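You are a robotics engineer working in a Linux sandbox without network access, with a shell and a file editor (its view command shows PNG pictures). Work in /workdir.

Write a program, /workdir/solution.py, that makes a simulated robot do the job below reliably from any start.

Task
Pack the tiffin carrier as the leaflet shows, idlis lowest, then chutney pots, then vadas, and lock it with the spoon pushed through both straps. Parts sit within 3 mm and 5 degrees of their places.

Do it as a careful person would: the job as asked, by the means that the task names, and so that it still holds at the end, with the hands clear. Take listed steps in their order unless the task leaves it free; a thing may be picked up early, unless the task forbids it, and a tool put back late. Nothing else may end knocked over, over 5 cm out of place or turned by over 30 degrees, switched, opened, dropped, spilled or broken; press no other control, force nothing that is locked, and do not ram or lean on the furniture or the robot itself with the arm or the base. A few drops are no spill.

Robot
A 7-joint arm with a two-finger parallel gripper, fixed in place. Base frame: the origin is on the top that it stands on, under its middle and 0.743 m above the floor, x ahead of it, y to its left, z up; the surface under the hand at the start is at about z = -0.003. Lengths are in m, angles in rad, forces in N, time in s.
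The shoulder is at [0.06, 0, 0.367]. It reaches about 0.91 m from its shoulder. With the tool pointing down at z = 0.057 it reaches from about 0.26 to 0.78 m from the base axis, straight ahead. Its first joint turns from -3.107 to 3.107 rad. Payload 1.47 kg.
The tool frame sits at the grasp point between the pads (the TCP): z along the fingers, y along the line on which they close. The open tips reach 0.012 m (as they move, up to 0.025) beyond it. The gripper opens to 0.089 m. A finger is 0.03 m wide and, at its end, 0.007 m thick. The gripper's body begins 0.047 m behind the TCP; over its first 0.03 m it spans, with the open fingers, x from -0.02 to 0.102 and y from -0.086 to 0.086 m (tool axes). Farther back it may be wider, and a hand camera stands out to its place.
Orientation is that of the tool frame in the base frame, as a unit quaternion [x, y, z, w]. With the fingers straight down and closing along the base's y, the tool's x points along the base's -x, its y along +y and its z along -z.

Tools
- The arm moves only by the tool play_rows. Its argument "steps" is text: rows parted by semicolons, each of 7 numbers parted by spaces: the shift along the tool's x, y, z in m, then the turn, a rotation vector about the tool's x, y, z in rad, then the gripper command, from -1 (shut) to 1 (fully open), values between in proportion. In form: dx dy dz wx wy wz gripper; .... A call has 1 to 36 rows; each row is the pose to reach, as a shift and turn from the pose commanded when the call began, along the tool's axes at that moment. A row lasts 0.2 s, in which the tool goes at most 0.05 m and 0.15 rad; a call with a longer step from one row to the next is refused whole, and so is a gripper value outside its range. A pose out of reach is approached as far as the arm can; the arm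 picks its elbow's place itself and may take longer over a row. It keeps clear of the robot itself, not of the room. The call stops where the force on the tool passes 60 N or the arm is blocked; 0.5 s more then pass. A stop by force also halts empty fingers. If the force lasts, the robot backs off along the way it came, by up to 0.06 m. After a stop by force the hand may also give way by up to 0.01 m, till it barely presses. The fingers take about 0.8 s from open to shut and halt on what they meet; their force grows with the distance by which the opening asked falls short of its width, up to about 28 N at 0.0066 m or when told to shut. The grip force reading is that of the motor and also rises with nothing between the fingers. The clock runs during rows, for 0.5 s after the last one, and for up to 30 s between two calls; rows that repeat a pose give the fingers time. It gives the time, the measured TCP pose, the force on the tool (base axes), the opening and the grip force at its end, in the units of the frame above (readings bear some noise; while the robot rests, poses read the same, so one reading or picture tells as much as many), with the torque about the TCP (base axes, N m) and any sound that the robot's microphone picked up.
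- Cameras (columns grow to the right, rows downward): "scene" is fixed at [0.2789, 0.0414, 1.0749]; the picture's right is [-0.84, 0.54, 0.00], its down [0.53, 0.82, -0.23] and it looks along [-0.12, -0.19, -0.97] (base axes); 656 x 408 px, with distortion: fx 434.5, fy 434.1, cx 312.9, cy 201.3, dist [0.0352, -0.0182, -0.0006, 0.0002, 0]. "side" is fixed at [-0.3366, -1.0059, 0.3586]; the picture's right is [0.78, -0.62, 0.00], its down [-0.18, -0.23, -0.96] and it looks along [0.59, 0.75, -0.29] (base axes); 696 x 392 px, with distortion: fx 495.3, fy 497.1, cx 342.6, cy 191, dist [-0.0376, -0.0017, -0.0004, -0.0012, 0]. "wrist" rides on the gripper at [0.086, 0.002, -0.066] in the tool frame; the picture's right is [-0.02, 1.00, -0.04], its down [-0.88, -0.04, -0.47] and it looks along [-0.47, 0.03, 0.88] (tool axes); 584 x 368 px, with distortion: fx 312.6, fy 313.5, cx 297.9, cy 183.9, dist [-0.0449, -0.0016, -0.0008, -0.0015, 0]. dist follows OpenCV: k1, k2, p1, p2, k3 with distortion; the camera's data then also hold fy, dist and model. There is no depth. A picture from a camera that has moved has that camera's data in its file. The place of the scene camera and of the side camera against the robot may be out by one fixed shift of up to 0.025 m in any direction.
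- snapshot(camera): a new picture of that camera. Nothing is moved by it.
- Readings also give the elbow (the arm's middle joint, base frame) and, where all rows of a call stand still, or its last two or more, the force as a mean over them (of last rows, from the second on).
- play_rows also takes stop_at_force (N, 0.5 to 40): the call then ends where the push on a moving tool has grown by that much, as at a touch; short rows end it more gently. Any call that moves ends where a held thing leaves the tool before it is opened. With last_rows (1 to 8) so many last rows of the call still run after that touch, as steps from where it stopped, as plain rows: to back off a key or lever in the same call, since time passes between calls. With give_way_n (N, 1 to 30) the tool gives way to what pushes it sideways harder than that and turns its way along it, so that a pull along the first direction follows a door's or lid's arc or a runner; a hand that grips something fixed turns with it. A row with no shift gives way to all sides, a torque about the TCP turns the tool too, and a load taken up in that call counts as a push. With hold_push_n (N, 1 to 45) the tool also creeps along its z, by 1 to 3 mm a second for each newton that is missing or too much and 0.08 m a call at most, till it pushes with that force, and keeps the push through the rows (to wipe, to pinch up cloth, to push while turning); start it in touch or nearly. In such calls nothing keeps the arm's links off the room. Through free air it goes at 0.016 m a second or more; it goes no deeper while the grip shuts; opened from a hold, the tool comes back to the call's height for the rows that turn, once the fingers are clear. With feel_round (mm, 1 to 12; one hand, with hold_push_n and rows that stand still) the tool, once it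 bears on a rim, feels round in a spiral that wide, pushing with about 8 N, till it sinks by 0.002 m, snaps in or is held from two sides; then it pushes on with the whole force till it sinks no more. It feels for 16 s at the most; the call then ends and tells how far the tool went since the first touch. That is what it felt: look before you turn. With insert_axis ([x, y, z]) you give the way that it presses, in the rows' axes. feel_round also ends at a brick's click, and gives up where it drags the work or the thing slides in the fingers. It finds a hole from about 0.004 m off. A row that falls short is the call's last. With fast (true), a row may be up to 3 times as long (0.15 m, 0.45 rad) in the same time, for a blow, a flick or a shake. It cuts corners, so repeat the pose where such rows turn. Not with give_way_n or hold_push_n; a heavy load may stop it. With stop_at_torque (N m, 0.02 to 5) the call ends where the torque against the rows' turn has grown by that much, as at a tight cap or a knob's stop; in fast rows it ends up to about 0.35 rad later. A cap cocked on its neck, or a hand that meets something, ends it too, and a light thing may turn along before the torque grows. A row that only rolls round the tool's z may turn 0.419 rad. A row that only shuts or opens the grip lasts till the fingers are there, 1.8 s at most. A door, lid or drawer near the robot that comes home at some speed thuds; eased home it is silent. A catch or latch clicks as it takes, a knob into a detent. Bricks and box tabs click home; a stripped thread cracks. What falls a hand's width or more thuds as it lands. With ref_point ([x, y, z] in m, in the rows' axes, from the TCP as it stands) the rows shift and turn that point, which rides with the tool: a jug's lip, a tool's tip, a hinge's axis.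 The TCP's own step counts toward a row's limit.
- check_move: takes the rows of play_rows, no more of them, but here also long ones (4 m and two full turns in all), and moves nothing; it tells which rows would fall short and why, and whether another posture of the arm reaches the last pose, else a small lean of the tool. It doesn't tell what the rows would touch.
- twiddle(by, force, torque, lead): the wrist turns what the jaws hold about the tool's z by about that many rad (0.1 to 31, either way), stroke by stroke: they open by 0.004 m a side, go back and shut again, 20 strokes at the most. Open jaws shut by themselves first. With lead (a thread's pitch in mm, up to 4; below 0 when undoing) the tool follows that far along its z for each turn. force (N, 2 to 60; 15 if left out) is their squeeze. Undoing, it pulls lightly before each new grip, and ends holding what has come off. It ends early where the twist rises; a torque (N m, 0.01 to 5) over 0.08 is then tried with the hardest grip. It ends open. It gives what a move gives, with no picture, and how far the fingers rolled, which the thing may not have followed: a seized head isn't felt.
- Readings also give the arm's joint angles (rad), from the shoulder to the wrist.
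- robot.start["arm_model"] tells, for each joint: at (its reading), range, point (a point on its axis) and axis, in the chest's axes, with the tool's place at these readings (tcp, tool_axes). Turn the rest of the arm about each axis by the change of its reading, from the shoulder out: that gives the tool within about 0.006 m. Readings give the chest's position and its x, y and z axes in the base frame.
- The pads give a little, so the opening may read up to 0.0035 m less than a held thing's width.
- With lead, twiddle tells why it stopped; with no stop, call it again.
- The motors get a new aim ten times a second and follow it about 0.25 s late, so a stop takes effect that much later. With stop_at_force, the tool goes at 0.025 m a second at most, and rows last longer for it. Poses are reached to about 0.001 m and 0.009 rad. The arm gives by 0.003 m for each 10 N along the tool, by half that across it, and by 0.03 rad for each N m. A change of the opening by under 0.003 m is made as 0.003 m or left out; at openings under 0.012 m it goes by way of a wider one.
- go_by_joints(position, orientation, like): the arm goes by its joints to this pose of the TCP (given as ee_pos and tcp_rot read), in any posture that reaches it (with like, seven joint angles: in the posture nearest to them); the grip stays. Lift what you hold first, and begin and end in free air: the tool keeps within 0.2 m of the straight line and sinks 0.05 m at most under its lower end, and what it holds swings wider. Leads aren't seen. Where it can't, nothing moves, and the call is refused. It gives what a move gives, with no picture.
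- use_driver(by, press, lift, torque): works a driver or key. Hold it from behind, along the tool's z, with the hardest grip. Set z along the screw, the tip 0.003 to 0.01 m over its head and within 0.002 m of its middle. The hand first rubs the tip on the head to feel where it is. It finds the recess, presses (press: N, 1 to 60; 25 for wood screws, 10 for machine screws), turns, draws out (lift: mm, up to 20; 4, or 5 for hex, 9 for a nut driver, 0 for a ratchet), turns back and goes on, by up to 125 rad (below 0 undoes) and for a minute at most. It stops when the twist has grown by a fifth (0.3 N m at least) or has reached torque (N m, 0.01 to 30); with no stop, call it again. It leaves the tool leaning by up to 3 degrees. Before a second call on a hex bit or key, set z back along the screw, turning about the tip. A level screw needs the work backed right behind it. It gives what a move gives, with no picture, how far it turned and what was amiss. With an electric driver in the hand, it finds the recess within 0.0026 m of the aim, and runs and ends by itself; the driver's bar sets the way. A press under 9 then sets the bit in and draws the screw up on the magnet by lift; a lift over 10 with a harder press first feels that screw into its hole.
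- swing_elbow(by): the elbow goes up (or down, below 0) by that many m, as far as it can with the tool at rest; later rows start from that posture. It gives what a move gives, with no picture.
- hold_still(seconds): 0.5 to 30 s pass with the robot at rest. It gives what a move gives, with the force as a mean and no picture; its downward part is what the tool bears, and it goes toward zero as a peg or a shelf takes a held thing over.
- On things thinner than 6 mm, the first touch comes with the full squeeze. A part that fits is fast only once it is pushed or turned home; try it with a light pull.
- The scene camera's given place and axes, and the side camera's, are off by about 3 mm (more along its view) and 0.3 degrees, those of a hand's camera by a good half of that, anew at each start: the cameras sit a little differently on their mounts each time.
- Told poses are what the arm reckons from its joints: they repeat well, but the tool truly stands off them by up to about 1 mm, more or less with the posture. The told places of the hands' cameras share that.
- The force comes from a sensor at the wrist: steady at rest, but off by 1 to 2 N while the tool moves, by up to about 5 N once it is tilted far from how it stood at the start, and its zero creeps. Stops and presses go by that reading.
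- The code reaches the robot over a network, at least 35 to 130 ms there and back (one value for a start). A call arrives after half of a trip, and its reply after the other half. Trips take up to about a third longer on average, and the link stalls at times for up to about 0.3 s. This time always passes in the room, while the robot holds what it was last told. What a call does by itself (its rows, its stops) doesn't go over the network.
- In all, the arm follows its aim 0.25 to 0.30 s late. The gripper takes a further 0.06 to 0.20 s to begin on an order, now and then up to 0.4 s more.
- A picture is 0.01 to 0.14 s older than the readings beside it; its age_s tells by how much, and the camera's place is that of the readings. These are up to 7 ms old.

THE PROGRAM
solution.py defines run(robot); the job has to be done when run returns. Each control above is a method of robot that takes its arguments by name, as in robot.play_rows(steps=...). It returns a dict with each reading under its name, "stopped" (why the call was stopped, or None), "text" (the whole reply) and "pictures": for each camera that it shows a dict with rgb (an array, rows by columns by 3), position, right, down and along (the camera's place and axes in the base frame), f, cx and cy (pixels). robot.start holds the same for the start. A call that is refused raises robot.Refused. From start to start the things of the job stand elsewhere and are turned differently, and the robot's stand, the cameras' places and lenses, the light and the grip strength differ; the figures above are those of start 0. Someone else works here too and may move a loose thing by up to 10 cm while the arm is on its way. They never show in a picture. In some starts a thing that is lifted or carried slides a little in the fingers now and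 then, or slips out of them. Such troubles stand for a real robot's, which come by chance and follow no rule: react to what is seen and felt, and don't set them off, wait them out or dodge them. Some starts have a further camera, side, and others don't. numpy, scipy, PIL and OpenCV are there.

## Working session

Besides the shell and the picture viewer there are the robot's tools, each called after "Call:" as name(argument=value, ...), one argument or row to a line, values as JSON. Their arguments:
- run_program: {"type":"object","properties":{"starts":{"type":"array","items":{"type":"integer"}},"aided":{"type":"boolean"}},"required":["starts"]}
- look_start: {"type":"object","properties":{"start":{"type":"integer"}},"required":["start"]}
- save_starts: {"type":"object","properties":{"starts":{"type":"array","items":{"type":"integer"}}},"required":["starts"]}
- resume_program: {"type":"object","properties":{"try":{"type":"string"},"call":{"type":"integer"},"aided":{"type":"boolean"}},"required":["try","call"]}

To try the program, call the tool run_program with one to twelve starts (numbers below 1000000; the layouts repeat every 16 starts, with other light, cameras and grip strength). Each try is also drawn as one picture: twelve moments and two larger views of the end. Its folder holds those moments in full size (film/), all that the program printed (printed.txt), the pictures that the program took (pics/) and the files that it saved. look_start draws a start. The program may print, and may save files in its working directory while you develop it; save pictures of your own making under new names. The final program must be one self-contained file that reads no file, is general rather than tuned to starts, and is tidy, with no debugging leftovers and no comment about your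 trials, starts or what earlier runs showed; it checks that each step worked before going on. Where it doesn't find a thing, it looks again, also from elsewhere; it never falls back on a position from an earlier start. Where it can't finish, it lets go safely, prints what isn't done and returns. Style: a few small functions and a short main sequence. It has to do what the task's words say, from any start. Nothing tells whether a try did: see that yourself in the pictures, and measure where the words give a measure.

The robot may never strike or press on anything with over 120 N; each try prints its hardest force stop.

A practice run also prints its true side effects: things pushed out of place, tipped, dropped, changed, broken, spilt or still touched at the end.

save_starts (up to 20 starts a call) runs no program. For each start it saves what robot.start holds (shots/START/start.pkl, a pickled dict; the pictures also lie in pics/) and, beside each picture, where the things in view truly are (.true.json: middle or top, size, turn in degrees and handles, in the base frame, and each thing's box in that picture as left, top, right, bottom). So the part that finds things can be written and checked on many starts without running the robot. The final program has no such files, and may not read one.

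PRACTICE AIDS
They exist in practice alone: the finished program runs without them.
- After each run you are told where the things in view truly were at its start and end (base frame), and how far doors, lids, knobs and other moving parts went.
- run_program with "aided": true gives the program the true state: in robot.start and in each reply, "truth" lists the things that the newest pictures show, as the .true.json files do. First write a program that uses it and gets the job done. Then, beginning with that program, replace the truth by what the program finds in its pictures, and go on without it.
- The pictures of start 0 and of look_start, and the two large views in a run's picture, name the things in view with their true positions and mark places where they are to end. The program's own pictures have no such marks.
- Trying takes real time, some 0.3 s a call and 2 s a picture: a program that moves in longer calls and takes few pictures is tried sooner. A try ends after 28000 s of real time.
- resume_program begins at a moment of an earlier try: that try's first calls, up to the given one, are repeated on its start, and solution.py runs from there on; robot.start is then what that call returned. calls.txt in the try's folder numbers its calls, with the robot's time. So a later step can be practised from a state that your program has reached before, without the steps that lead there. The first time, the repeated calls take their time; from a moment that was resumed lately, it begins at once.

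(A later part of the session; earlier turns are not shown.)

View /workdir/runs/070_start406/film.png

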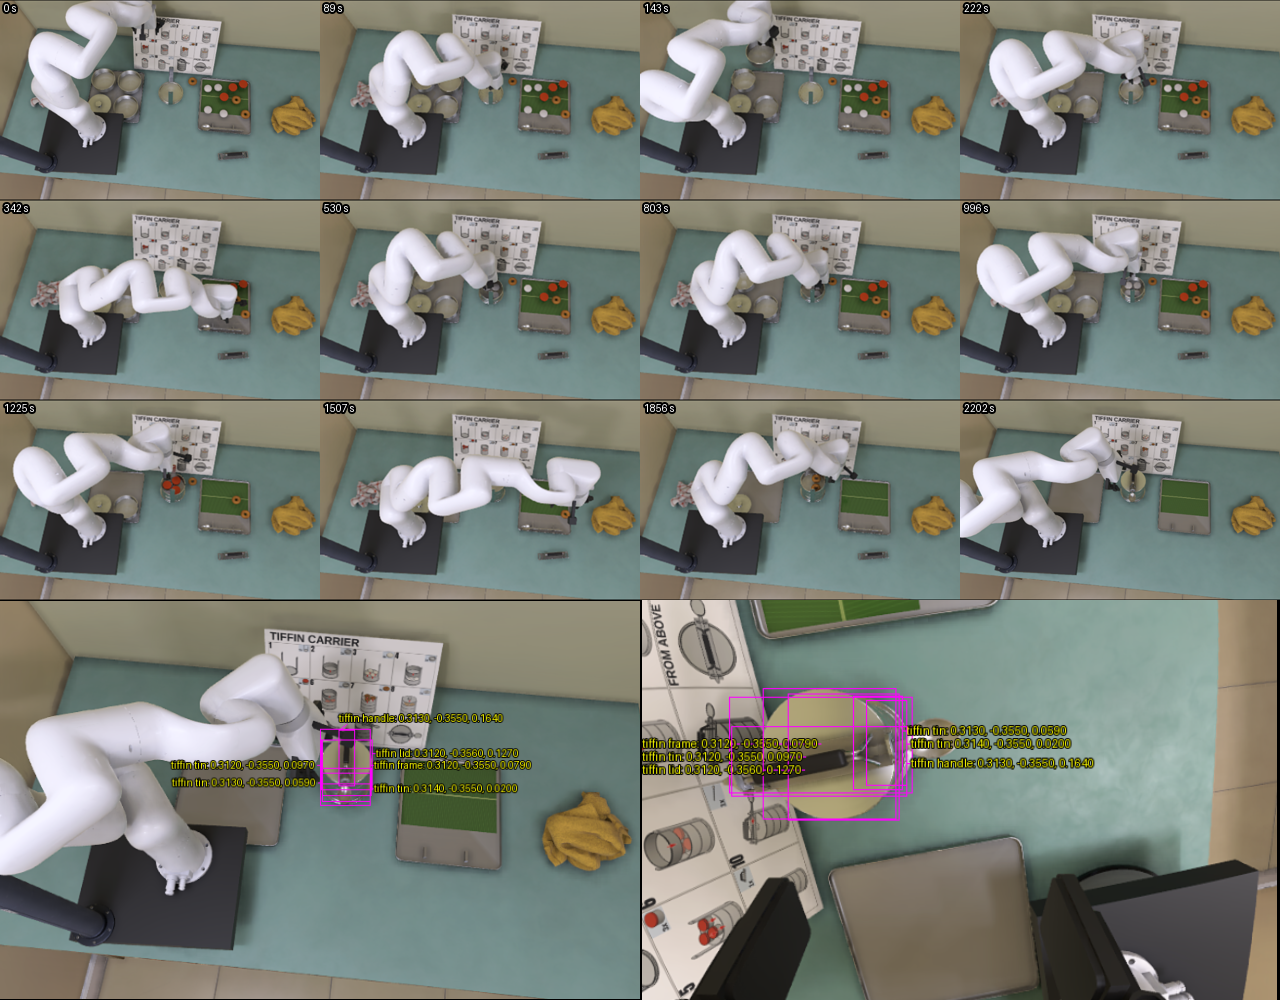

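```bash
cd /workdir && ./cs 070_start406 | fold -w 200; sed -n 1,627p src/task.py
```

```text
p2gch@6 gch@10 gch@14 gch@18 gch@22 gch@26 gch@30 gch@34 gch@38 pgcp3hphphphphphphp4gcph@66 p2gcph@73 p2h@77 p5gcph@87 php5hphp4gcph@106 p2gcph@113 p2h@117 p3h8p2gcph@135 h4p4hp4gcph@153 p2gcp3hphphph
phphphphph2php5gcph@190 p2gcph@197 p2h@201 p3h4p2h4p2gcph@221 p4hp4gcph@235 p2gcph@242 p2h@246 p3h8ph4pgcph@268 p4hp4gcph@282 p2gcp3hphphphphphphphph2p5gcph@317 p2gcp3hphphphphphphphph2php5gcph@354 p2
gcp3hphphphphphphphph2phphphp5gcph@395 p2gcp3hphphphphphphph2phphp5gcph@432 p2gcp3hphphphphphphphph2phphp5gcph@471 p2gcp3hphphphphphphph2phphp5gcph@508 p2gcp3hphphphphphphph2php5gcph@543 p2gcp3hphphph
phphphphph2php5gcph@580 p2gcph@587 p2h@591 p3h8ph4pgcph@613 p4hp4gcph@627 p2gcp3hphphphphphphph2p5gcph@660 p2gcph@667 p2h@671 p5gcph@681 php4hphp4gcph@699 p2gcph@706 p2h@710 p5gcph@720 p4hp4gcph@734 p
2gcph@741 p2h@745 p5gcph@755 p4hp4gcph@769 p2gcph@776 p2h@780 p5gcph@790 p4hp4gcph@804 p2gcp2hphphphphphphphphph2phphp5gcph@844 p2gcp2hphphphphphphphph2php5gcph@880 p2gcp2h@888 p2h@892 p8gcph@905 php4
hphp4gcph@923 p2gcp2hphphphphphphphph2phphp5gcph@961 p2gcph@968 p2h@972 p3h4p2h4p2h4p2h16php4gch@1019 gch@1023 gch@1027 pgcph@1033 p2h@1037 p3h4p2h4p2h16php4gch@1078 gch@1082 gch@1086 pgcp3hphphphphph
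phphphphphph2phphphphphphphphphphp5gcph@1146 p2gcph@1153 p2h@1157 p3h8ph4pgcph@1179 h4p4hp4gcph@1197 p2gcph@1204 p2h@1208 p3h4p2h4p2h4p2h4p2gcph@1240 p4hp4gcph@1254 p2gcph@1261 p2h@1265 p3h8ph4pgcph@1
287 h4p4hp4gcph@1305 p2gcp2h@1313 p2h@1317 p6gcph@1328 pgch@1333 gcph@1338 php4hphp4gcph@1356 p2gcph@1363 p2h@1367 p5gcph@1377 php4hphp4gcph@1395 p2gcph@1402 p2h@1406 p3h@1411 p2gcph@1418 p15hphphphph
phphphphphphphphphphphphphphphphphphphphphphphphphphphphphphphphphphphph3phphphphphphp2hp4gcph@1540 pgcph@1546


Grasp = namedtuple("Grasp", "ahead side height lean width turns flaw", defaults=[0])
Plan = namedtuple("Plan", "cost thing grasp turn spare drop")
LAYERS = (("idli", 33, (45, 135, 225, 315)), ("pot", 31, (30, 150, 270)), ("vada", 31, (30, 150, 270)))
STRAP_TOP, LOCKED, DRAWN = 175, np.array([103, 0, 148]), 160
TIP, STEM = np.array([-189, 0, 13]), np.array([-85, 0, 13])
TOPS = {"tin": 6, "idli": 20, "pot": 30, "vada": 20, "lid": 28, "handle": 49, "spoon": 11, "frame": 4}
NEAR_ENOUGH = {"tin": 1.4, "idli": 1.4, "pot": 1.2, "vada": 1.2, "lid": 1.6, "handle": 3, "spoon": 1.5}
FAINTER = {"spoon": 0.7, "pot": 0.7, "idli": 0.88}  # these show less plainly from close by
SOFT = {"idli": 42, "vada": 47.8}  # greatest widths
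BITE = 6.3  # how far the fingertips reach past the widest part of soft food
SPARES = (0.014, 0.007, 0.0035)
ACROSS = np.add.outer((90, 270), (0, -12, 12, -24, 24)).ravel()
SWIVELS, SKEWS, SAGS = (0, -25, 25, -45, 45, -70, 70), np.arange(-8, 8.1, 0.5), np.arange(-14, 2) * MM
JIGGLE = np.vstack([np.zeros((2, 3)), 1.5 * unit([0, 180, 90, 270]), 2.6 * unit([45, 225, 135, 315, 0, 180, 90, 270])])
PROBES = 2.5 * np.array([[0, 0, 0], [0, 1, 0], [0, -1, 0], [0, 0, 1], [0, 0, -1], [0, 1.8, 0.4], [0, -1.8, 0.4]])
SEATS = {  # the height over its seat to which a part is lowered, that under which it counts as in, the push it may meet
    "tin": (2, 3.2, 0.7), "lid": (-1, 1, 20), "handle": (1, 6, 20)}


def steps():
    """What goes where in the frame, in the leaflet's order."""
    for level, (food, radius, angles) in enumerate(LAYERS):
        yield "tin", (4 + 40 * level) * UP
        for angle in angles:
            yield food, radius * unit(angle) + (10 + 40 * level) * UP
    yield from (("lid", 124 * UP), ("handle", 152 * UP), ("spoon", LOCKED))


def grasps(kind, scale):
    """Ways to hold a thing: the fingertips' place from its foot, the lean, its width, the hand's turns against it."""
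    turns = np.arange(0, 360, 5.0 if kind in FOOD else 10.0)
    for lean in (-14, -6, 0, 6, 12, 20, 28) if kind in FOOD else (-15, 0, 12, 22, 33):
        rise, slope, _ = unit(lean) * MM
        if kind == "tin":
            ahead = -(12.5 * MM + 7.5 * abs(slope)) * slope / rise
            yield from (Grasp(ahead, side * scale, 46 * scale - 0.025, lean, 4 * scale, turns) for side in (59, -59))
        elif kind == "lid":
            yield Grasp(-6 * slope, 0, 13 * scale + 14 * abs(slope), lean, 32 * scale, turns)
        elif kind == "handle":
            yield Grasp(-14 * slope, 0, 42 * scale - 0.014, lean, 14 * scale, (0, 180))
        elif kind == "spoon":
            for depth, end in itertools.product((13, 9, 5), (0, 180)):
                yield Grasp(-depth * slope, 0, 14 * scale - depth * rise, lean, 34 * scale, (end,), 2 * (13 - depth))
        elif kind == "pot":
            yield from (Grasp(ahead * MM, 0, 14 * scale + 6 * abs(slope), lean, 46 * scale, turns) for ahead in (-6, 0, 6))
        else:
            for shift in (-10, -5, 0, 5, 10):
                ahead, height = shift * rise - BITE * slope, 10 * scale - BITE * rise - shift * slope
                if height > 12.5 * abs(slope) + 0.5 * MM:
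                    yield Grasp(ahead, 0, height, lean, SOFT[kind] * scale, turns, (150 * ahead) ** 2)


def touches(kind, scale):
    """Ways to set the fingertips on a thing; a dome slips from under their slanted ends, so it gets their lower edge."""
    for lean, ahead in itertools.product((0, -6, 6, -12, 12, -18, 20), (0, -5, 5)):
        gap = 18 * scale * (kind == "idli")
        if kind == "idli" and abs(lean) > 6:
            gap, ahead = 0, ahead / 2 - 12.5 * np.sign(lean)
        yield Grasp(ahead * MM, 0, TOPS[kind] * scale + abs(lean) / 4700, lean, gap, np.arange(0, 360, 10.0))


def grasp_pose(p, grasp, yaw):
    pose = Pose(p + grasp.ahead * unit(yaw) + grasp.side * unit(yaw + 90) + grasp.height * UP, yaw, grasp.lean)
    return shifted(pose, -tip_depth(grasp.width) * tool_axes(pose)[:, 2])


def alike(a, b):
    return np.linalg.norm(a.p - b.p) < 0.03 and abs(wrap(a.yaw - b.yaw)) < 20 and abs(a.lean - b.lean) < 10


class Packer:
    def __init__(self, robot):
        self.arm = Arm(robot)
        self.bench = Bench(self.arm)
        self.held, self.grasp, self.hold, self.origin = None, None, None, None
        self.tried, self.failed, self.places = None, [], {}
        self.last_thing = None  #DBG

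    def cost(self, pose, boxes, points, room):
        """Grows as the fingers or the hand lack room, with the arm's strain, and near poses that failed."""
        gaps = clearances(pose, boxes, points)
        lack = np.maximum([1 - gaps[:5].min() / room, 1 - gaps[5:].min() / 0.006], 0)
        return 10 * lack @ lack + self.arm.strain(pose) + 8 * sum(alike(pose, other) for other in self.failed)

    def best_turn(self, places, yaw, grasp, spare, points, room):
        """The cost of the turn that suits the hand best at all these places, and that turn."""
        boxes = hand_boxes(grasp.width + spare, grasp.width)
        return min((max(self.cost(grasp_pose(p, grasp, yaw + by), boxes, points, room) for p in places), by)
                   for by in grasp.turns)

    def best_pose(self, thing, ways):
        """The pose and the opening that suit the hand best, among these ways to meet a thing."""
        points = self.bench.obstacles(thing.p, thing)
        scored = [(*self.best_turn([thing.p], thing.yaw, grasp, 0, points, 3 * MM), grasp) for grasp in ways]
        _, by, grasp = min(scored, key=lambda s: s[0] + abs(s[2].lean - ways[0].lean) / 4)
        log('   pose c%.1f' % _, by, np.array(grasp[:5]))  #DBG
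        self.tried = grasp_pose(thing.p, grasp, thing.yaw + by)
        return self.tried, grasp.width

    def way_in(self, thing, place):
        """The points that a thing passes last on the way to its place, and the obstacles there."""
        backs = np.linspace(0, DRAWN, 6 if thing.kind == "spoon" else 1)
        way = np.array([self.bench.target(thing.kind, place + back * unit(0)) for back in backs])
        return way, np.vstack([self.bench.obstacles(p, thing) for p in way])

    def plan(self, things, place):
        """Which of these like things to take, and how; food at the edge of reach goes first, while the tin has room."""
        bench, kind, puts = self.bench, things[0].kind, []
        way, points = self.way_in(things[0], place)
        for grasp in grasps(kind, bench.scale):
            for drop in (0, 0.006, 0.01, 0.013, 0.0155, 0.018) if kind in SOFT else (0,):
                cost, _ = self.best_turn(way + drop * UP, bench.frame.yaw, grasp, 0.004, points, 2 * MM)
                puts.append((cost + 400 * drop + abs(grasp.lean) / 10 + grasp.flaw, grasp, drop))
                if cost < 2:
                    break
        best, farthest = Plan(np.inf, *[None] * 5), max(things, key=lambda thing: span(thing.p - self.arm.shoulder))
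        for thing in [farthest] if kind in FOOD and span(farthest.p - self.arm.shoulder) > 0.72 else things:
            points = bench.obstacles(thing.p, thing)
            for (put_cost, grasp, drop), spare in itertools.product(sorted(puts, key=lambda p: p[0]), SPARES):
                if put_cost + 300 * (0.014 - spare) < best.cost:
                    cost, by = self.best_turn([thing.p], thing.yaw, grasp, spare, points, 3 * MM)
                    plan = Plan(cost + put_cost + 300 * (0.014 - spare), thing, grasp, by, spare, drop)
                    best = min(best, plan, key=lambda p: p.cost)
        return best

    def spoon_turn(self, turns):
        """Which of these turns of the carrier suits the spoon best; a half turn is no more than a change of sides."""
        bench, carrier, axes, best = self.bench, self.bench.carrier, self.bench.carrier.axes, (np.inf, 0)
        for by in turns:
            bother = abs(wrap(by, 180)) / 2
            if bother < best[0]:
                carrier.put(carrier.p, turn(by) @ axes)
                best = min(best, (self.plan(bench.perches(*bench.all("spoon")), LOCKED).cost + bother, by))
                log('side', by, '%.1f' % best[0])  #DBG
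        carrier.put(carrier.p, axes)
        return best[1]

    def choose_side(self):
        """Decides from which side the spoon will go in; the frame's x axis then points there."""
        frame, carrier = self.bench.frame, self.bench.carrier
        carrier.put(frame.p, frame.axes)
        self.bench.packed.append(frame)
        if self.spoon_turn(np.add.outer(SWIVELS, (0, 180)).ravel()) > 90:
            carrier.put(frame.p, turn(frame.yaw + 180))

    def squeeze_gently(self, width):
        """Shuts the fingers just far enough to hold soft food; small changes go by way of a wider opening."""
        arm, opening = self.arm, width - 0.3 * MM
        while opening > width - 5 * MM:
            arm.grip(opening)
            felt = 0.2 if arm.last["stopped"] else arm.squeeze()
            log('   squeeze %.1f %.2f' % ((opening - width) / MM, felt))  #DBG
            if felt > 0.4:
                return
            arm.grip(max(opening, arm.gap) + 4 * MM)
            opening -= (0.25 if felt > 0.16 else 0.5) * MM
        raise Lost("nothing is between the fingers")

    def approach(self, thing, plan):
        """Brings the open fingers round the thing, and looks at it on the way."""
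        arm, bench, views = self.arm, self.bench, []
        self.tried = pose = grasp_pose(thing.p, plan.grasp, thing.yaw + plan.turn)
        arm.grip(plan.grasp.width + plan.spare)
        arm.travel(shifted(pose, 0.1 * UP), pose)
        for height, step, least in ((0.03, 0.005, 0.95), (0, 0.003, 0.75)):
            views.append(bench.look())
            if not bench.track(thing, views, square(0.012), least * FAINTER.get(thing.kind, 1)):
                raise Lost(f"the {thing.kind} is not where it was")
            pose = grasp_pose(thing.p, plan.grasp, thing.yaw + plan.turn)
            arm.move(at_height(pose, arm.p[2]))
            if arm.move(shifted(pose, height * UP), step, stop_at_force=3) and arm.p[2] > pose.p[2] + 2.5 * MM:
                raise Trouble(f"something is in the way of the {thing.kind}")

    def pick(self, thing, plan):
        arm, bench = self.arm, self.bench
        self.approach(thing, plan)
        if thing.kind in SOFT:
            self.squeeze_gently(plan.grasp.width)
        else:
            arm.grip(0.0)
        if not arm.holding() or abs(arm.gap - plan.grasp.width) > 0.006:
            raise Lost(f"the {thing.kind} is not between the fingers")
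        self.grasp = plan.grasp
        self.centre(thing)
        if thing.kind == "spoon":
            bench.track(thing, [bench.look()], square(0.004, MM, np.arange(-6, 7, 1.5) * MM), 0.4, SKEWS)
        self.note_hold(thing)
        self.lift(thing)
        if not arm.holding():
            raise Trouble(f"the {thing.kind} does not come along")

    def centre(self, thing):
        """The fingers draw a thing to their middle; a tin's wall also lines up along the pads."""
        p, yaw, _ = self.arm.pose
        off = p - grasp_pose(thing.p + self.grasp.height * thing.axes[:, 2], self.grasp, yaw).p
        thing.p = thing.p + turn(yaw) @ (off @ turn(yaw) * [thing.kind == "tin", 1, 0])

    def lift(self, thing):
        """Lifts a thing; where it reaches under the plate of the robot's stand, draws it out first."""
        arm, points = self.arm, self.bench.place(thing, SHAPES[thing.kind].body)
        way, by = unit(heading(off_plate(thing.p))), np.zeros(3)
        while span(off_plate(points + by)).min() < (0.012 if thing.kind == "spoon" else MM):
            by = by + 0.003 * way
        self.origin, arm.keep_off = shifted(arm.pose, by), 0.38 if thing.kind == "spoon" else 0.28
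        if by.any():
            arm.move(shifted(arm.pose, 0.012 * UP), 0.004)
            arm.move(shifted(arm.pose, by), 0.006)
        arm.move(shifted(self.origin, (0.02 if thing.kind == "spoon" else 0.06) * UP), 0.01)

    def note_hold(self, thing):
        self.held, self.hold = thing, ((thing.p - self.arm.p) @ self.arm.axes, self.arm.axes.T @ thing.axes)
        self.arm.carrying = True

    def carried(self):
        """The held thing, where the hand now has it."""
        self.held.put(self.arm.p + self.arm.axes @ self.hold[0], self.arm.axes @ self.hold[1])
        return self.held

    def check_hold(self, view):
        """Makes sure that the thing is still held, and measures it anew if it has plainly slid."""
        arm, bench, thing = self.arm, self.bench, self.carried()
        if not arm.holding():
            raise Lost(f"the {thing.kind} slipped out of the fingers")
        p, sags = thing.p, square(0.7 * MM, 0.35 * MM, SAGS)
        scores = bench.match(thing, [view], sags)
        swings = (range(-12, 13, 3), (arm.p + 0.015 * arm.axes[:, 2], arm.axes[:, 1])) * (thing.kind not in FOOD)
        if thing.kind not in ROUND:
            thing.p, thing.score = p + sags[scores.argmax()] * UP, scores.max()
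        elif bench.track(thing, [view], square(0.002, MM, SAGS), 0.5, *swings) and thing.kind == "tin":
            self.centre(thing)
        if thing.p[2] < p[2] - 2.5 * MM or scores[sags[:, 2] == 0].max() < 0.6 * thing.score:
            log('SLID', thing, np.round((thing.p - p) / MM, 1), true_of(thing))  #DBG
            self.note_hold(thing)
< truncated lines 245-349 >
...p = bench.local(bench.frame, bench.place(self.carried(), TIP))[2] - STRAP_TOP - 1.5
            log('DROOP %.1f' % droop)  #DBG
            missed = droop < -8
            self.amend_hold(np.zeros(3), -droop * UP * (not missed))
            if abs(droop) < 4 or missed:
                break
        way = ([146, 0, 24], [DRAWN, 0, 24], [DRAWN, 0, 0])
        return abs(droop) < 4 and all(arm.ease(self.aim(place + off), 3, 0.005) < 0.003 for off in way)

    def push_through(self, place):
        """Pushes the spoon in by steps: gives way where its stem bears, and feels round where its tip keeps catching."""
        arm, back, caught, probes = self.arm, DRAWN, np.inf, list(np.diff(PROBES, axis=0))
        free = np.array([arm.rest(), arm.torque()])
        for _ in range(90):
            back -= 4
            stopped = arm.move(self.aim(place + [back, 0, 0]), 0.001, stop_at_force=1.3 if back > 130 else 1.9)
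            force, torque = ([arm.rest(), arm.torque()] - free) @ self.bench.frame.axes
            log('PUSH', back, np.round(force, 1), np.round(torque, 2), 'STOP' * stopped)  #DBG
            push = force * [0, 1, 1] + 25 * np.cross(unit(0), torque)
            off = -np.sign(push) * (abs(push) > 1.2)
            if stopped or min(force[0], -torque[1] / SENSOR) > 1:
                again, caught, back = caught - back < 9, back, min(back + 8, DRAWN)
                arm.move(self.aim(place + [back, 0, 0]), 0.002)
                if again and not probes:
                    break
                self.amend_hold(1.2 * off * (abs(force) > 1.2), probes.pop(0) if again else np.zeros(3))
                arm.move(self.aim(place + [back - 1, 0, 0]), 0.0005)
            elif back:
                self.amend_hold(1.2 * off, 0.6 * off * ((back > 130) | (push * UP > 0)))
            else:
                return True
        return False

    def captive(self):
        """Whether a strap holds the spoon down when it is lifted a little."""
        arm, start, free = self.arm, self.arm.pose, self.arm.rest()[2]
        caught = arm.creep(0.012, lambda: arm.rest()[2] < free - 0.8)
        log('CAPTIVE', caught, np.round((arm.p - start.p) / MM, 1))  #DBG
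        arm.move(start, MM)
        return caught

    def thread(self, place, plan):
        """Pushes the spoon through both straps; where it does not go, draws it back."""
        self.bring(place, plan, 0.075)
        sabotage(self)  #DBG
        if not self.level_spoon(place):
            raise Trouble("the spoon does not get to the strap")
        if not (self.push_through(place) and self.captive()):
            self.arm.move(self.aim(place + [DRAWN, 0, 0]), 0.005)
            raise Trouble("the spoon does not go through the straps")
        self.let_go()

    def let_go(self):
        arm, narrow = self.arm, not self.held or self.carried().kind in FOOD
        self.held, arm.carrying, arm.keep_off = None, False, 0.28
        arm.grip(min(arm.gap + (0.0045 if narrow else 0.012), OPEN))
        arm.rest()
        if narrow and self.last_thing: self.bench.look(); log('FELL', true_of(self.last_thing))  #DBG
        self.rise()

    def rise(self):
        arm = self.arm
        if arm.p[2] < CLEAR_Z + 0.03:
            with contextlib.suppress(OutOfReach):
                arm.move(shifted(arm.pose, 0.03 * UP), 0.01)
            arm.climb(max(CLEAR_Z, arm.p[2] + 0.03))
        arm.grip(OPEN)

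    def inspect(self, things):
        """Looks into the carrier; returns how far each of the things is from its place."""
        bench, views = self.bench, [self.overlook()]
        for thing in things:
            thing.put(thing.p * FLAT + bench.target(thing.kind, self.places[thing]) * UP, turn(thing.yaw))
            if thing.kind == "spoon":
                thing.p = thing.p - 1.5 * MM * UP
                views.append(self.look_down(thing))
            if thing.kind == "idli":
                found = bench.fit_crease(thing, views[0], square(0.012, 0.3 * MM))
            else:
                found = bench.track(thing, views, square(0.012), 0.5 if thing.kind == "spoon" else 0.7)
            if not found and thing not in bench.packed:
                raise Lost(f"the {thing.kind} is not where it was put")
            result(bench, thing, self.places[thing], thing.p - bench.target(thing.kind, self.places[thing]))  #DBG
        return [thing.p - bench.target(thing.kind, self.places[thing]) for thing in things]

    def touch_top(self, thing):
        """Sets the fingertips lightly on a thing; returns how far above its seen top that is, and the free force."""
        arm, (pose, gap) = self.arm, self.best_pose(thing, list(touches(thing.kind, self.bench.scale)))
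        arm.grip(gap)
        arm.travel(at_height(pose, CLEAR_Z), pose)
        if arm.ease(shifted(pose, 0.012 * UP), 2, 0.005) < 0.003:
            free = arm.rest()[2]
            early = arm.move(shifted(pose, 0.004 * UP), 0.001, stop_at_force=1.5)
            if early or arm.creep(-0.011, lambda: arm.rest()[2] - free > 1.1):
                return arm.p[2] - pose.p[2], free
        raise Trouble(f"the fingers miss the {thing.kind}")

    def nudge(self, thing, by):
        """Slides a thing along by its top; under shut fingers, an idli first rocks a little."""
        log('NUDGE', thing.kind, np.round(by / MM, 1))  #DBG
        try:
            _, free = self.touch_top(thing)
            rocks = thing.kind == "idli" and not self.arm.opening
            self.arm.drag(by + 1.2 * MM * rocks * unit(heading(by)), free)
            thing.p = thing.p + by / 2
        except Trouble:
            log('NUDGEFAIL', traceback.format_exc()[-80:])  #DBG
            self.failed.append(self.tried)
        self.rise()

    def take_hold(self, thing):
        """Grips a seated part again; tells whether it is held."""
        arm, plan = self.arm, self.plan([thing], self.places[thing])
        self.tried = pose = grasp_pose(thing.p, plan.grasp, thing.yaw + plan.turn)
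        arm.grip(plan.grasp.width + plan.spare)
        arm.travel(at_height(pose, CLEAR_Z), pose)
        if arm.ease(pose, 2, 0.005) > 0.003:
            return False
        arm.grip(0.0)
        return arm.holding()

    def shove(self, thing, by):
        """Moves a seated part along in the fingers."""
        log('NUDGE shove', thing.kind, np.round(by / MM, 1))  #DBG
        if self.take_hold(thing):
            self.arm.move(shifted(self.tried, by + MM * UP), 0.0007)
        self.let_go()

    def make_room(self):
        """Turns the carrier by its handle, where the spoon lacks room before the strap; tells whether it tried."""
        arm, carrier, by = self.arm, self.bench.carrier, self.spoon_turn(SWIVELS)
        if not by:
            return False
        if self.take_hold(*self.bench.all("handle")):
            start = arm.pose
            with contextlib.suppress(OutOfReach):
                for spin in [*range(0, by, 13 * np.sign(by))[1:], by + np.sign(by), by]:
                    arm.move(Pose(carrier.p + turn(spin) @ (start.p - carrier.p), start.yaw + spin, start.lean))
            carrier.put(carrier.p, turn(arm.pose.yaw - start.yaw) @ carrier.axes)
        self.failed.append(self.tried)
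        self.let_go()
        self.overlook()
        return True

    def gauge(self):
        """Touches the frame's floor, so that the arm's heights agree with those seen."""
        for _ in range(3):
            was, high = self.bench.frame.p, np.inf
            with contextlib.suppress(Trouble):
                high, _ = self.touch_top(self.bench.frame)
            self.rise()
            self.overlook()
            log('GAUGE %.1f' % (high / MM), true_of(self.bench.frame))  #DBG
            if abs(high) < 0.005 and span(self.bench.frame.p - was) < 0.02:
                self.arm.offset = -high * UP
                return

    def correct(self, thing):
        """Checks the thing's place, and slides it and the food beside it to where they belong."""
        layer = [other for other in self.bench.packed if other.kind == thing.kind and other.kind in FOOD] + [thing]
        for left in range(2 + 2 * len(layer), -1, -1):
            off, worst = max(zip(self.inspect(layer), layer), key=lambda pair: span(pair[0]))
            if span(off) < NEAR_ENOUGH[thing.kind] * MM or not left:
                break
            (self.shove if left % 2 and thing.kind in ("tin", "lid", "spoon") else self.nudge)(worst, -off * FLAT)
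        if span(off) > 3 * MM:
            print(f"Not done: the {worst.kind} sits {span(off) / MM:.0f} mm from its place")

    def set_down(self):
        """Brings back what is still held, or as near as the arm gets, and clears the hand."""
        arm = self.arm
        for by in np.arange(0, 0.1, 0.02) if self.held else ():
            easy = (arm.shoulder + 0.45 * unit(arm.bearing(self.origin.p)) - self.origin.p) * FLAT
            goal = shifted(self.origin, by * unit(heading(easy)))
            with contextlib.suppress(Lost, OutOfReach):
                if arm.holding():
                    arm.travel(shifted(goal, 0.05 * UP), goal)
                    arm.move(goal, 0.002, stop_at_force=2)
                break
        self.let_go()

    def slide_out(self, plan, place):
        """Slides food out of the tray's corner, if the fingers lack room there; tells whether it did."""
        thing, was = plan.thing, plan.thing.p
        by = 0.01 * unit(heading(self.bench.tray_near(was)[0] - was))
        thing.p = was + by
        better, thing.p = plan.cost > 8 and self.plan([thing], place).cost < plan.cost - 8, was
        if better:
            self.nudge(thing, by)
            self.bench.track(thing, [self.look_down(thing)], square(0.012), 0.8)
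        return span(thing.p - was) > 0.003

    def stem_ways(self, spoon, perch):
        """Ways to take the spoon by its stem to a perch, with a turn over the tray's middle: cost, grasp and poses."""
        bench, stem = self.bench, self.bench.place(spoon, STEM)
        points = np.vstack([bench.obstacles(bench.place(thing, STEM), spoon) for thing in (spoon, perch)])
        for lean, end, depth in itertools.product((0, -15, 12, 22, 33), (0, 180), (10, 4)):
            height = max(stem[2] - depth * MM, bench.ground(stem)) + abs(lean) / 4700 - spoon.p[2]
            grasp = Grasp(STEM[0] * bench.scale * unit(end)[0], 0, height, lean, 9 * bench.scale, (end,), (10 - depth) / 3)
            a, b = (grasp_pose(thing.p, grasp, thing.yaw + end) for thing in (spoon, perch))
            over = bench.tray_near(stem)[0] + (max(a.p[2], b.p[2]) + 0.02) * UP
            way = [a, *[Pose(over, a.yaw + k * wrap(b.yaw - a.yaw), lean) for k in (0, 0.5, 1)], at_height(b, over[2]), b]
            boxes = hand_boxes(grasp.width + SPARES[1], grasp.width)
            cost = max(self.cost(pose, boxes, points, 3 * MM) for pose in way)
            winding = sum(np.diff([self.arm.twist(pose) / 70 for pose in way]) ** 2)
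            yield 0.7 * cost + grasp.flaw + abs(lean) / 10 + winding, grasp, way

    def lay_out(self, plan, place):
        """Lays the spoon across a rim of the tray, if its bowl can be held better there; tells whether it did."""
        arm, bench, spoon, ways = self.arm, self.bench, plan.thing, []
        for perch in bench.perches(spoon):
            cost, grasp, way = min(self.stem_ways(spoon, perch), key=lambda way: way[0])
            ways.append((cost + self.plan([perch], place).cost, grasp, way, perch))
            log('   perch %.1f %.1f' % (cost, ways[-1][0]), perch, grasp.lean, grasp.turns)  #DBG
        cost, grasp, way, perch = min(ways, key=lambda way: way[0])
        if cost > plan.cost - 3:
            return False
        self.pick(spoon, Plan(cost, spoon, grasp, *grasp.turns, SPARES[1], 0))
        if span(arm.p - way[1].p) > 0.15:
            arm.travel(*way[1:])
        for self.tried in way[1:-1]:
            arm.move(self.tried, 0.012)
        arm.move(way[-1], 0.002, stop_at_force=2)
        self.let_go()
        spoon.put(perch.p, perch.axes)
        return True

    def prepare(self, plan, place):
        """Makes a thing easier to take or to put in, where that is needed; tells whether anything was moved."""
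        if plan.thing.kind == "spoon":
            return self.make_room() or self.lay_out(plan, place)
        return plan.thing.kind in FOOD and self.slide_out(plan, place)

    def recover(self, thing, start, place, trouble):
        """Clears the hand and finds the thing again; tells whether it lies about where it belongs."""
        bench, kind, hand, was = self.bench, thing.kind, self.arm.p, thing.p
        print(f"Starting over with the {kind}: {trouble}")
        log('TROUBLE', trouble)  #DBG
        self.set_down()
        bench.find_again(thing, (was, hand, start), bench.target(kind, place))
        if not isinstance(trouble, Lost) or span(thing.p - was) < 0.003:
            self.failed.append(self.tried)
        if kind == "spoon" and thing.p[2] < bench.ground(thing.p) - 9 * MM:
            print("Not done: the spoon has fallen on its face, and is not turned over")
        off = thing.p - bench.target(kind, place)
        return span(off) < (0.03 if kind in FOOD else 0.008) and abs(off[2]) < 0.006

    def pack(self, kind, place):
        """Brings one thing of this kind to its place; after trouble, finds it again and goes on from there."""
        bench, there = self.bench, False
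        self.failed, choice = [], [thing for thing in bench.all(kind) if thing not in bench.packed]
        for _ in range(10):
            plan = self.plan(choice, place)
            thing, start, self.places[plan.thing] = plan.thing, plan.thing.p, place
            self.last_thing = thing; save_state(self)  #DBG
            log('PLAN', thing, 'c%.1f' % plan.cost, np.array(plan.grasp[:5]), np.array(plan[3:]))  #DBG
            try:
                if not there:
                    if self.prepare(plan, place):
                        continue
                    self.pick(thing, plan)
                    (self.thread if kind == "spoon" else self.put)(place, plan)
                self.correct(thing)
                return bench.packed.append(thing)
            except Trouble as trouble:
                there = self.recover(thing, start, place, trouble)
            if span(thing.p - bench.frame.p) < 0.07:
                choice = [thing]
        raise Trouble(f"the {kind} does not get into place")


def run(robot):
    packer, todo = Packer(robot), list(steps())
    todo = todo[:LIMIT]  #DBG
    try:
        packer.bench.survey()
        report(packer.bench)  #DBG
        packer.choose_side()
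        packer.gauge()
        while todo:
            packer.pack(*todo[0])
            todo.pop(0)
        packer.rise()
    except (Trouble, robot.Refused) as trouble:
        log('GAVEUP', traceback.format_exc())  #DBG
        print(f"Stopped, as {trouble}. Not packed: " + ", ".join(kind for kind, _ in todo))
        with contextlib.suppress(Trouble, robot.Refused):
            packer.set_down()
```

```bash
cd /workdir && ./snaps 070_start406 961 968 972 1019 1033 1037 1078 1146 1153 1197 1204 1208 && sed -n 970,1012p runs/070_start406/calls.txt | cut -c1-160
```

```text
961 [ 0.31  -0.365  0.359]
968 [ 0.195 -0.798  0.211]
972 [ 0.194 -0.798  0.139]
1019 [ 0.038 -0.632  0.398]
1033 [ 0.195 -0.8    0.21 ]
1037 [ 0.194 -0.799  0.14 ]
1078 [ 0.038 -0.632  0.397]
1146 [ 0.2   -0.732  0.359]
1153 [ 0.173 -0.779  0.21 ]
1197 [ 0.311 -0.365  0.358]
1204 [ 0.29  -0.761  0.201]
1208 [ 0.288 -0.76   0.132]
970 1451.2 s play_rows
971 1452.2 s hold_still
972 1452.3 s snapshot
973 1453.1 s play_rows
974 1455.6 s play_rows
975 1456.8 s play_rows
976 1457.8 s hold_still
977 1458.8 s hold_still
978 1459.9 s hold_still
979 1460.9 s hold_still
980 1461.9 s play_rows
981 1462.8 s play_rows
982 1463.8 s hold_still
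983 1464.9 s hold_still
984 1465.9 s hold_still
985 1467.0 s hold_still
986 1467.7 s play_rows
987 1468.7 s play_rows
988 1469.7 s hold_still
989 1470.7 s hold_still
990 1471.8 s hold_still
991 1472.8 s hold_still
992 1474.1 s play_rows
993 1475.0 s play_rows
994 1476.1 s hold_still
995 1477.1 s hold_still
996 1478.1 s hold_still
997 1479.2 s hold_still
998 1480.2 s hold_still
999 1481.3 s hold_still
1000 1482.3 s hold_still
1001 1483.3 s hold_still
1002 1484.4 s hold_still
1003 1485.4 s hold_still
1004 1486.5 s hold_still
1005 1487.5 s hold_still
1006 1488.5 s hold_still
1007 1489.6 s hold_still
1008 1490.6 s hold_still
1009 1491.6 s hold_still
1010 1492.6 s play_rows
1011 1493.6 s hold_still
1012 1495.0 s play_rows
```

```bash
cd /workdir && cat src/motion.py
```

```text
"""Packs the tiffin carrier tier by tier and locks it with the spoon.

Arm moves the hand, Eyes and Bench find things with the hand's camera, and Packer takes, sets and checks each part.
"""
import contextlib
import itertools
from collections import namedtuple

import cv2
import numpy as np
from scipy.spatial.transform import Rotation

MM = 0.001
UP = np.array([0.0, 0.0, 1.0])
FLAT = np.array([1.0, 1.0, 0.0])
OPEN = 0.089
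HAND, SENSOR = 0.247, 0.14  # from the TCP back to the wrist and to its force sensor
CLEAR_Z = 0.25
TRAVEL_Z = 0.33

Pose = namedtuple("Pose", "p yaw lean")


class Trouble(Exception):
    """A step did not work."""


class Lost(Trouble):
    """A thing is not where it was."""


class OutOfReach(Trouble):
    """The arm does not get to a pose."""


def unit(degrees):
    a = np.radians(degrees)
    return np.stack([np.cos(a), np.sin(a), np.zeros_like(a)], -1)


def heading(v):
    return np.degrees(np.arctan2(v[..., 1], v[..., 0]))


def wrap(degrees, period=360.0):
    return (degrees + period / 2) % period - period / 2


def span(v):
    """Horizontal length."""
    return np.hypot(v[..., 0], v[..., 1])


def turn(yaw):
    return np.array([unit(yaw), unit(yaw + 90), UP]).T


def tool_axes(pose):
    """The hand's camera looks toward yaw; lean tips the top of the hand the same way."""
    u, c, s = unit(pose.yaw), np.cos(np.radians(pose.lean)), np.sin(np.radians(pose.lean))
    return np.array([s * UP - c * u, unit(pose.yaw + 90), -c * UP - s * u]).T


def shifted(pose, by):
    return pose._replace(p=pose.p + by)


def at_height(pose, z):
    return pose._replace(p=pose.p * FLAT + z * UP)


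def between(a, b, step):
    """Poses along the straight way from a to b."""
    way, spin, tip = b.p - a.p, wrap(b.yaw - a.yaw), b.lean - a.lean
    n = int(max(np.linalg.norm(way) / step, np.hypot(spin, tip) / 7)) + 1
    return [Pose(a.p + k * way, a.yaw + k * spin, a.lean + k * tip) for k in np.arange(1, n + 1) / n]


def tip_depth(gap):
    """How far the fingertips stand beyond the TCP."""
    return np.sqrt(0.055 ** 2 - (gap / 2 - 0.009) ** 2) - 0.030


def hand_boxes(gap, shut):
    """Lower and upper corners of boxes (tool axes, y mirrored) that hold the hand between two openings."""
    g, i, t = gap / 2 / MM, shut / 2 / MM, tip_depth(shut) / MM
    boxes = np.array([
        [-12.5, i, t - 42, 12.5, g + 7.5, t], [-15.7, i, t - 42, 15.7, g + 7.5, t - 2],  # fingers
        [-8, i, t - 42, 8, g + 14, t - 9], [-15, 0, -70, 15, g + 14, t - 39],
        [-8, 0, -70, 8, g + 20, t - 42], [-8, 0, -70, 8, g + 28, t - 49],  # links
        [-8, 0, -85, 8, g + 36, t - 56], [-8, 0, -70, 8, g + 47, t - 63],
        [-23, 0, -150, 23, 51, -47], [-29, 0, -150, 29, 38, -55], [-38, 0, -150, 38, 20, -90],  # body
        [-61, 0, -120, 0, 16, -83], [0, 0, -128, 85, 9, -85], [70, 0, -106, 115, 20, -58],  # box, stalk, camera
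        [-42, 0, -330, 42, 28, -150], [-28, 0, -330, 28, 57, -152]])  # wrist
    return boxes[:, :3] * MM, boxes[:, 3:] * MM


def clearances(pose, boxes, points):
    """Least distance from the points to each box of the hand."""
    q = (points - pose.p) @ tool_axes(pose)
    q[:, 1] = abs(q[:, 1])
    q = q[(abs(q[:, 0] - 0.02) < 0.1) & (q[:, 1] < 0.1)].T
    out = [np.maximum(low[:, None] - v, v - high[:, None]) for low, high, v in zip(boxes[0].T, boxes[1].T, q)]
    return np.maximum(np.maximum(out[0], out[1]), out[2]).min(1, initial=0.02)


class Arm:
    def __init__(self, robot):
        self.robot, self.last = robot, robot.start
        self.model = {key: np.array(value) for key, value in robot.start["arm_model"].items()}
        self.chest = np.array(robot.start["chest position"])
        self.shoulder = self.chest + self.model["point"][0]
        self.opening, self.keep_off, self.carrying, self.offset = OPEN, 0.28, False, np.zeros(3)

    @property
    def p(self):
        return self.last["ee_pos"] + self.offset

    @property
    def axes(self):
        return Rotation.from_quat(self.last["tcp_rot"]).as_matrix()

    @property
    def pose(self):
        axes = self.axes
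        return Pose(self.p, heading(axes[:, 1]) - 90, np.degrees(np.arctan2(axes[2, 0], -axes[2, 2])))

    @property
    def gap(self):
        return self.last["finger_gap"]

    def squeeze(self):
        """The mean of a few readings of the grip force."""
        forces = []
        for _ in range(4):
            self.rest()
            forces.append(self.last["finger_force"])
        return np.mean(forces)

    def holding(self):
        return self.gap > 1.5 * MM and (self.last["finger_force"] > 0.7 or any(self.squeeze() > 0.2 for _ in range(3)))

    def bearing(self, p):
        return heading(p - self.shoulder)

    def stretch(self, pose):
        """Distance from the shoulder to the wrist; the arm is straight at 0.648."""
        z = tool_axes(pose)[:, 2]
        v = pose.p - HAND * z - self.shoulder
        return np.hypot(v @ z, np.linalg.norm(v - (v @ z) * z) - 0.076)

    def twist(self, pose):
        """Angle of the last joint with the elbow up, in degrees."""
        return wrap(180 + self.bearing(pose.p - HAND * tool_axes(pose)[:, 2]) - pose.yaw)

    def bend(self, pose):
        """How far (rad) the wrist stays from straight, where the hand wobbles, on its way down to a pose."""
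        z = tool_axes(pose)[:, 2]
        v = pose.p - HAND * z - self.shoulder
        out, aside, _ = z @ turn(heading(v))
        radius, heights = span(v) + 0.076 * z[2], v[2] - 0.076 * out + np.array([0, 0.1])
        d = np.hypot(radius, heights)
        forearm = np.arctan2(radius, -heights) - np.arccos(np.minimum((d * d + 0.035) / (0.703 * d), 1)) - 0.22
        return np.hypot(np.clip(0, *sorted(forearm - np.arcsin(out))), aside)

    def strain(self, pose):
        """How awkward a pose is for the arm: 0 if easy, 10 or more if hardly within reach."""
        radius = span(pose.p - HAND * tool_axes(pose)[:, 2] - self.shoulder)
        free_twist = 80 if span(pose.p - self.shoulder) < 0.23 else 150
        stretch, twist = max(self.stretch(pose), self.stretch(shifted(pose, 0.1 * UP))), abs(self.twist(pose))
        excess = [(0.27 - radius) * 12, (0.24 - radius) * 150, (0.225 - radius) * 400, (stretch - 0.625) * 1000,
                  (twist - free_twist) / 30, (twist - 150) / 3, twist / 900, (0.25 - self.bend(pose)) * 10]
        return np.maximum(excess, 0).sum()

    def forward(self, joints):
        """The tool's place and axes, and each joint's point and axis."""
        m, rot, shift, points, axes = self.model, np.eye(3), self.chest, [], []
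        turns = Rotation.from_rotvec(m["axis"] * (joints - m["at"])[:, None]).as_matrix()
        for point, axis, step in zip(m["point"], m["axis"], turns):
            points.append(rot @ point + shift)
            axes.append(rot @ axis)
            shift, rot = shift + rot @ (point - step @ point), rot @ step
        return rot @ m["tcp"] + shift, rot @ m["tool_axes"].T, np.array(points), np.array(axes)

    def solve(self, pose, elbow, joints):
        """Joint angles near the given ones for a pose, with the elbow so far to the side."""
        goal = tool_axes(pose)
        side = unit(self.bearing(pose.p - HAND * goal[:, 2]) + 90)
        for _ in range(25):
            p, rot, points, axes = self.forward(joints)
            error = np.r_[pose.p - p, Rotation.from_matrix(goal @ rot.T).as_rotvec(),
                          elbow - (points[3] - self.shoulder) @ side if elbow else -joints[2]]
            if abs(error).max() < MM:
                break
            last = np.cross(axes, points[3] - points) @ side * (np.arange(7) < 3) if elbow else np.eye(7)[2]
            jac = np.c_[np.cross(axes, p - points), axes, last].T
            joints = joints + np.clip(jac.T @ np.linalg.solve(jac @ jac.T + 1e-4 * np.eye(7), error), -0.3, 0.3)
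        return joints

    def postures(self, gate, way):
        """Joint angles at the gate, those first that leave the joints most room along the way from there."""
        seed = np.array([np.radians(self.bearing(gate.p)), 0, 0, 2, 0, 1.1, np.radians(self.twist(gate))])
        found = []
        for elbow in (0, 0.16, -0.16):
            track = [self.solve(gate, elbow, self.solve(gate, 0, seed))]
            for a, b in zip([gate] + way, way):
                for pose in between(a, b, 0.06):
                    track.append(self.solve(pose, elbow, track[-1]))
            low, high = self.model["range"].T
            room = min(np.min(track - low), np.min(high - track), 0.3)
            found.append((abs(elbow) / 10 + 0.3 * (track[0][2] > 0.1) - room, track[0]))
        return [joints for _, joints in sorted(found, key=lambda f: f[0])]

    def rows(self, poses):
        shifts = (np.array([pose.p for pose in poses]) - self.p) @ self.axes
        turns = Rotation.from_matrix([self.axes.T @ tool_axes(pose) for pose in poses]).as_rotvec()
        rows = np.c_[shifts, turns * (abs(turns).max() > 0.006), np.full(len(poses), self.opening / OPEN * 2 - 1)]
        return ";".join(" ".join(f"{v:.5f}" for v in row) for row in rows)

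    def note(self, reply):
        """Keeps a move's readings; tells whether it ended early at a touch ("touch") or for no cause ("again")."""
        self.last = reply
        why = reply["stopped"] or ""
        if "left the tool" in why:
            self.rest()
            if self.carrying and not self.holding():
                raise Lost("it slipped out of the fingers")
            return "again"
        if "as much as was asked" in why:
            return "touch"
        if why:
            raise Trouble(why)
        if any(key.startswith("out of reach") for key in reply):
            raise OutOfReach("a pose is out of reach")

    def move(self, goal, step=0.025, **options):
        """Goes in a straight line; tells whether a touch ended it."""
        for _ in range(20):
            poses = between(self.pose, goal, step)
            ended = self.note(self.robot.play_rows(steps=self.rows(poses[:36]), **options))
            if ended == "touch" or not ended and len(poses) <= 36:
                return bool(ended)
        raise Trouble("the arm does not get there")

    def ease(self, goal, force, step=0.002):
        """Goes slowly, and on after a passing touch; returns how far from the goal it was held up."""
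        left = [np.inf]
        while self.move(goal, step, stop_at_force=force):
            left.append(np.linalg.norm(goal.p - self.p))
            if left[-1] < MM or left[-2] - left[-1] < 0.004:
                return left[-1]
        return 0.0

    def torque(self):
        """The torque about the wrist's sensor, which reads much steadier than the force."""
        return self.last["moment"] + np.cross(SENSOR * self.axes[:, 2], self.last["force"])

    def creep(self, up, felt):
        """Goes up or down in small steps till something is felt; tells whether it is."""
        for _ in range(round(abs(up) / 0.0007)):
            if felt():
                return True
            self.move(shifted(self.pose, 0.0007 * np.sign(up) * UP))
        return False

    def drag(self, by, free):
        """Goes level by so much, while the hand bears down with about 2 N more than its free reading."""
        way, left = by * FLAT / span(by), span(by)
        for _ in range(30):
            push, start = self.rest()[2] - free, self.p
            self.move(shifted(self.pose, ((push > 0.5) * way + np.clip((push - 2) / 4, -0.6, 0.7) * UP) * MM))
            left -= (push > 0.5) * (self.p - start) @ way
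            if left < 0.4 * MM:
                return

    def climb(self, z):
        """Goes straight up; where the arm is folded too tightly for that, the hand leans away from the shoulder."""
        for _ in range(6):
            with contextlib.suppress(OutOfReach):
                return self.move(at_height(self.pose, z), 0.006)
            (p, yaw, lean), out = self.pose, unit(self.bearing(self.p))
            self.move(Pose(p + 2 * MM * (out - UP), yaw, lean + 4 * out @ unit(yaw)))
        raise OutOfReach("the hand does not get up")

    def gate(self, pose, farther=0.0):
        """A pose high over the table from which the given one is reached."""
        out, lack = unit(self.bearing(pose.p)), self.keep_off + farther - span(pose.p - self.shoulder)
        pose = shifted(at_height(pose, max(pose.p[2], TRAVEL_Z)), max(lack, 0) * out)
        while self.stretch(pose) > 0.61:
            pose = shifted(pose, -0.01 * out)
        return pose

    def travel(self, goal, *then):
        """Goes high over the table to the goal, in a posture that also reaches the poses after it."""
        if self.p[2] < CLEAR_Z and span(self.p - self.shoulder) < 0.28:
            self.climb(CLEAR_Z)
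        way = [goal]
        if goal.p[2] < CLEAR_Z and span(goal.p - self.shoulder) < 0.28:
            way.insert(0, at_height(goal, CLEAR_Z))
        if not any(self.cross(way + list(then), farther) for farther in (0, 0.08)):
            raise OutOfReach("the way is out of reach")
        for pose in way:
            if np.linalg.norm(pose.p - self.p) > 0.003:
                self.move(pose)

    def cross(self, way, farther):
        """Goes to the gate of a way; farther out, the elbow has more room. Tells whether the way is then in reach."""
        start, gate = self.gate(self.pose, farther), self.gate(way[0], farther)
        with contextlib.suppress(OutOfReach):
            if np.linalg.norm(start.p - self.p) > 0.01:
                self.move(start)
            if any(self.swing(gate, joints) and self.reaches(way) for joints in self.postures(gate, way)):
                return True
            if farther:
                self.circle(gate)
                return self.reaches(way)
        return False

    def circle(self, goal):
        """Goes round the shoulder by rows, without winding the last joint past its stop."""
        here = self.pose
        bearings, radii = self.bearing(np.array([here.p, goal.p])), span(np.array([here.p, goal.p]) - self.shoulder)
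        sweep = wrap(bearings[1] - bearings[0])
        spin = sweep + self.twist(here) - self.twist(goal)
        spin += wrap(goal.yaw - here.yaw - spin)
        for k in np.arange(1, 7) / 6:
            p = self.shoulder + (radii[0] + k * (radii[1] - radii[0])) * unit(bearings[0] + k * sweep)
            pose = Pose(p, here.yaw + k * spin, here.lean + k * (goal.lean - here.lean))
            self.move(at_height(pose, goal.p[2]))

    def reaches(self, way):
        poses = [q for a, b in zip([self.pose] + way, way) for q in between(a, b, 0.025)]
        return "would fall short" not in self.robot.check_move(steps=self.rows(poses[:36]))

    def swing(self, pose, joints):
        """Goes by the joints; tells whether there was a way."""
        try:
            for _ in range(5):
                if not self.note(self.robot.go_by_joints(
                        position=pose.p.tolist(), like=joints.tolist(),
                        orientation=Rotation.from_matrix(tool_axes(pose)).as_quat().tolist())):
                    return True
        except self.robot.Refused:
            pass
        return False

    def grip(self, opening):
        self.opening = opening
        self.last = self.robot.play_rows(steps=f"0 0 0 0 0 0 {opening / OPEN * 2 - 1:.5f}")

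    def rest(self, seconds=0.5):
        """Stands still; returns the mean force."""
        self.last = self.robot.hold_still(seconds=seconds)
        return np.array(self.last.get("mean force", self.last["force"]))
```

```bash
cd /workdir && cmp solution.py final_070.py && ./snaps 070_start406 961 968 972 1019 1033 1037 1078 1146 1153 1197 1204 1208 >/dev/null && echo ok
```

```text
ok
```

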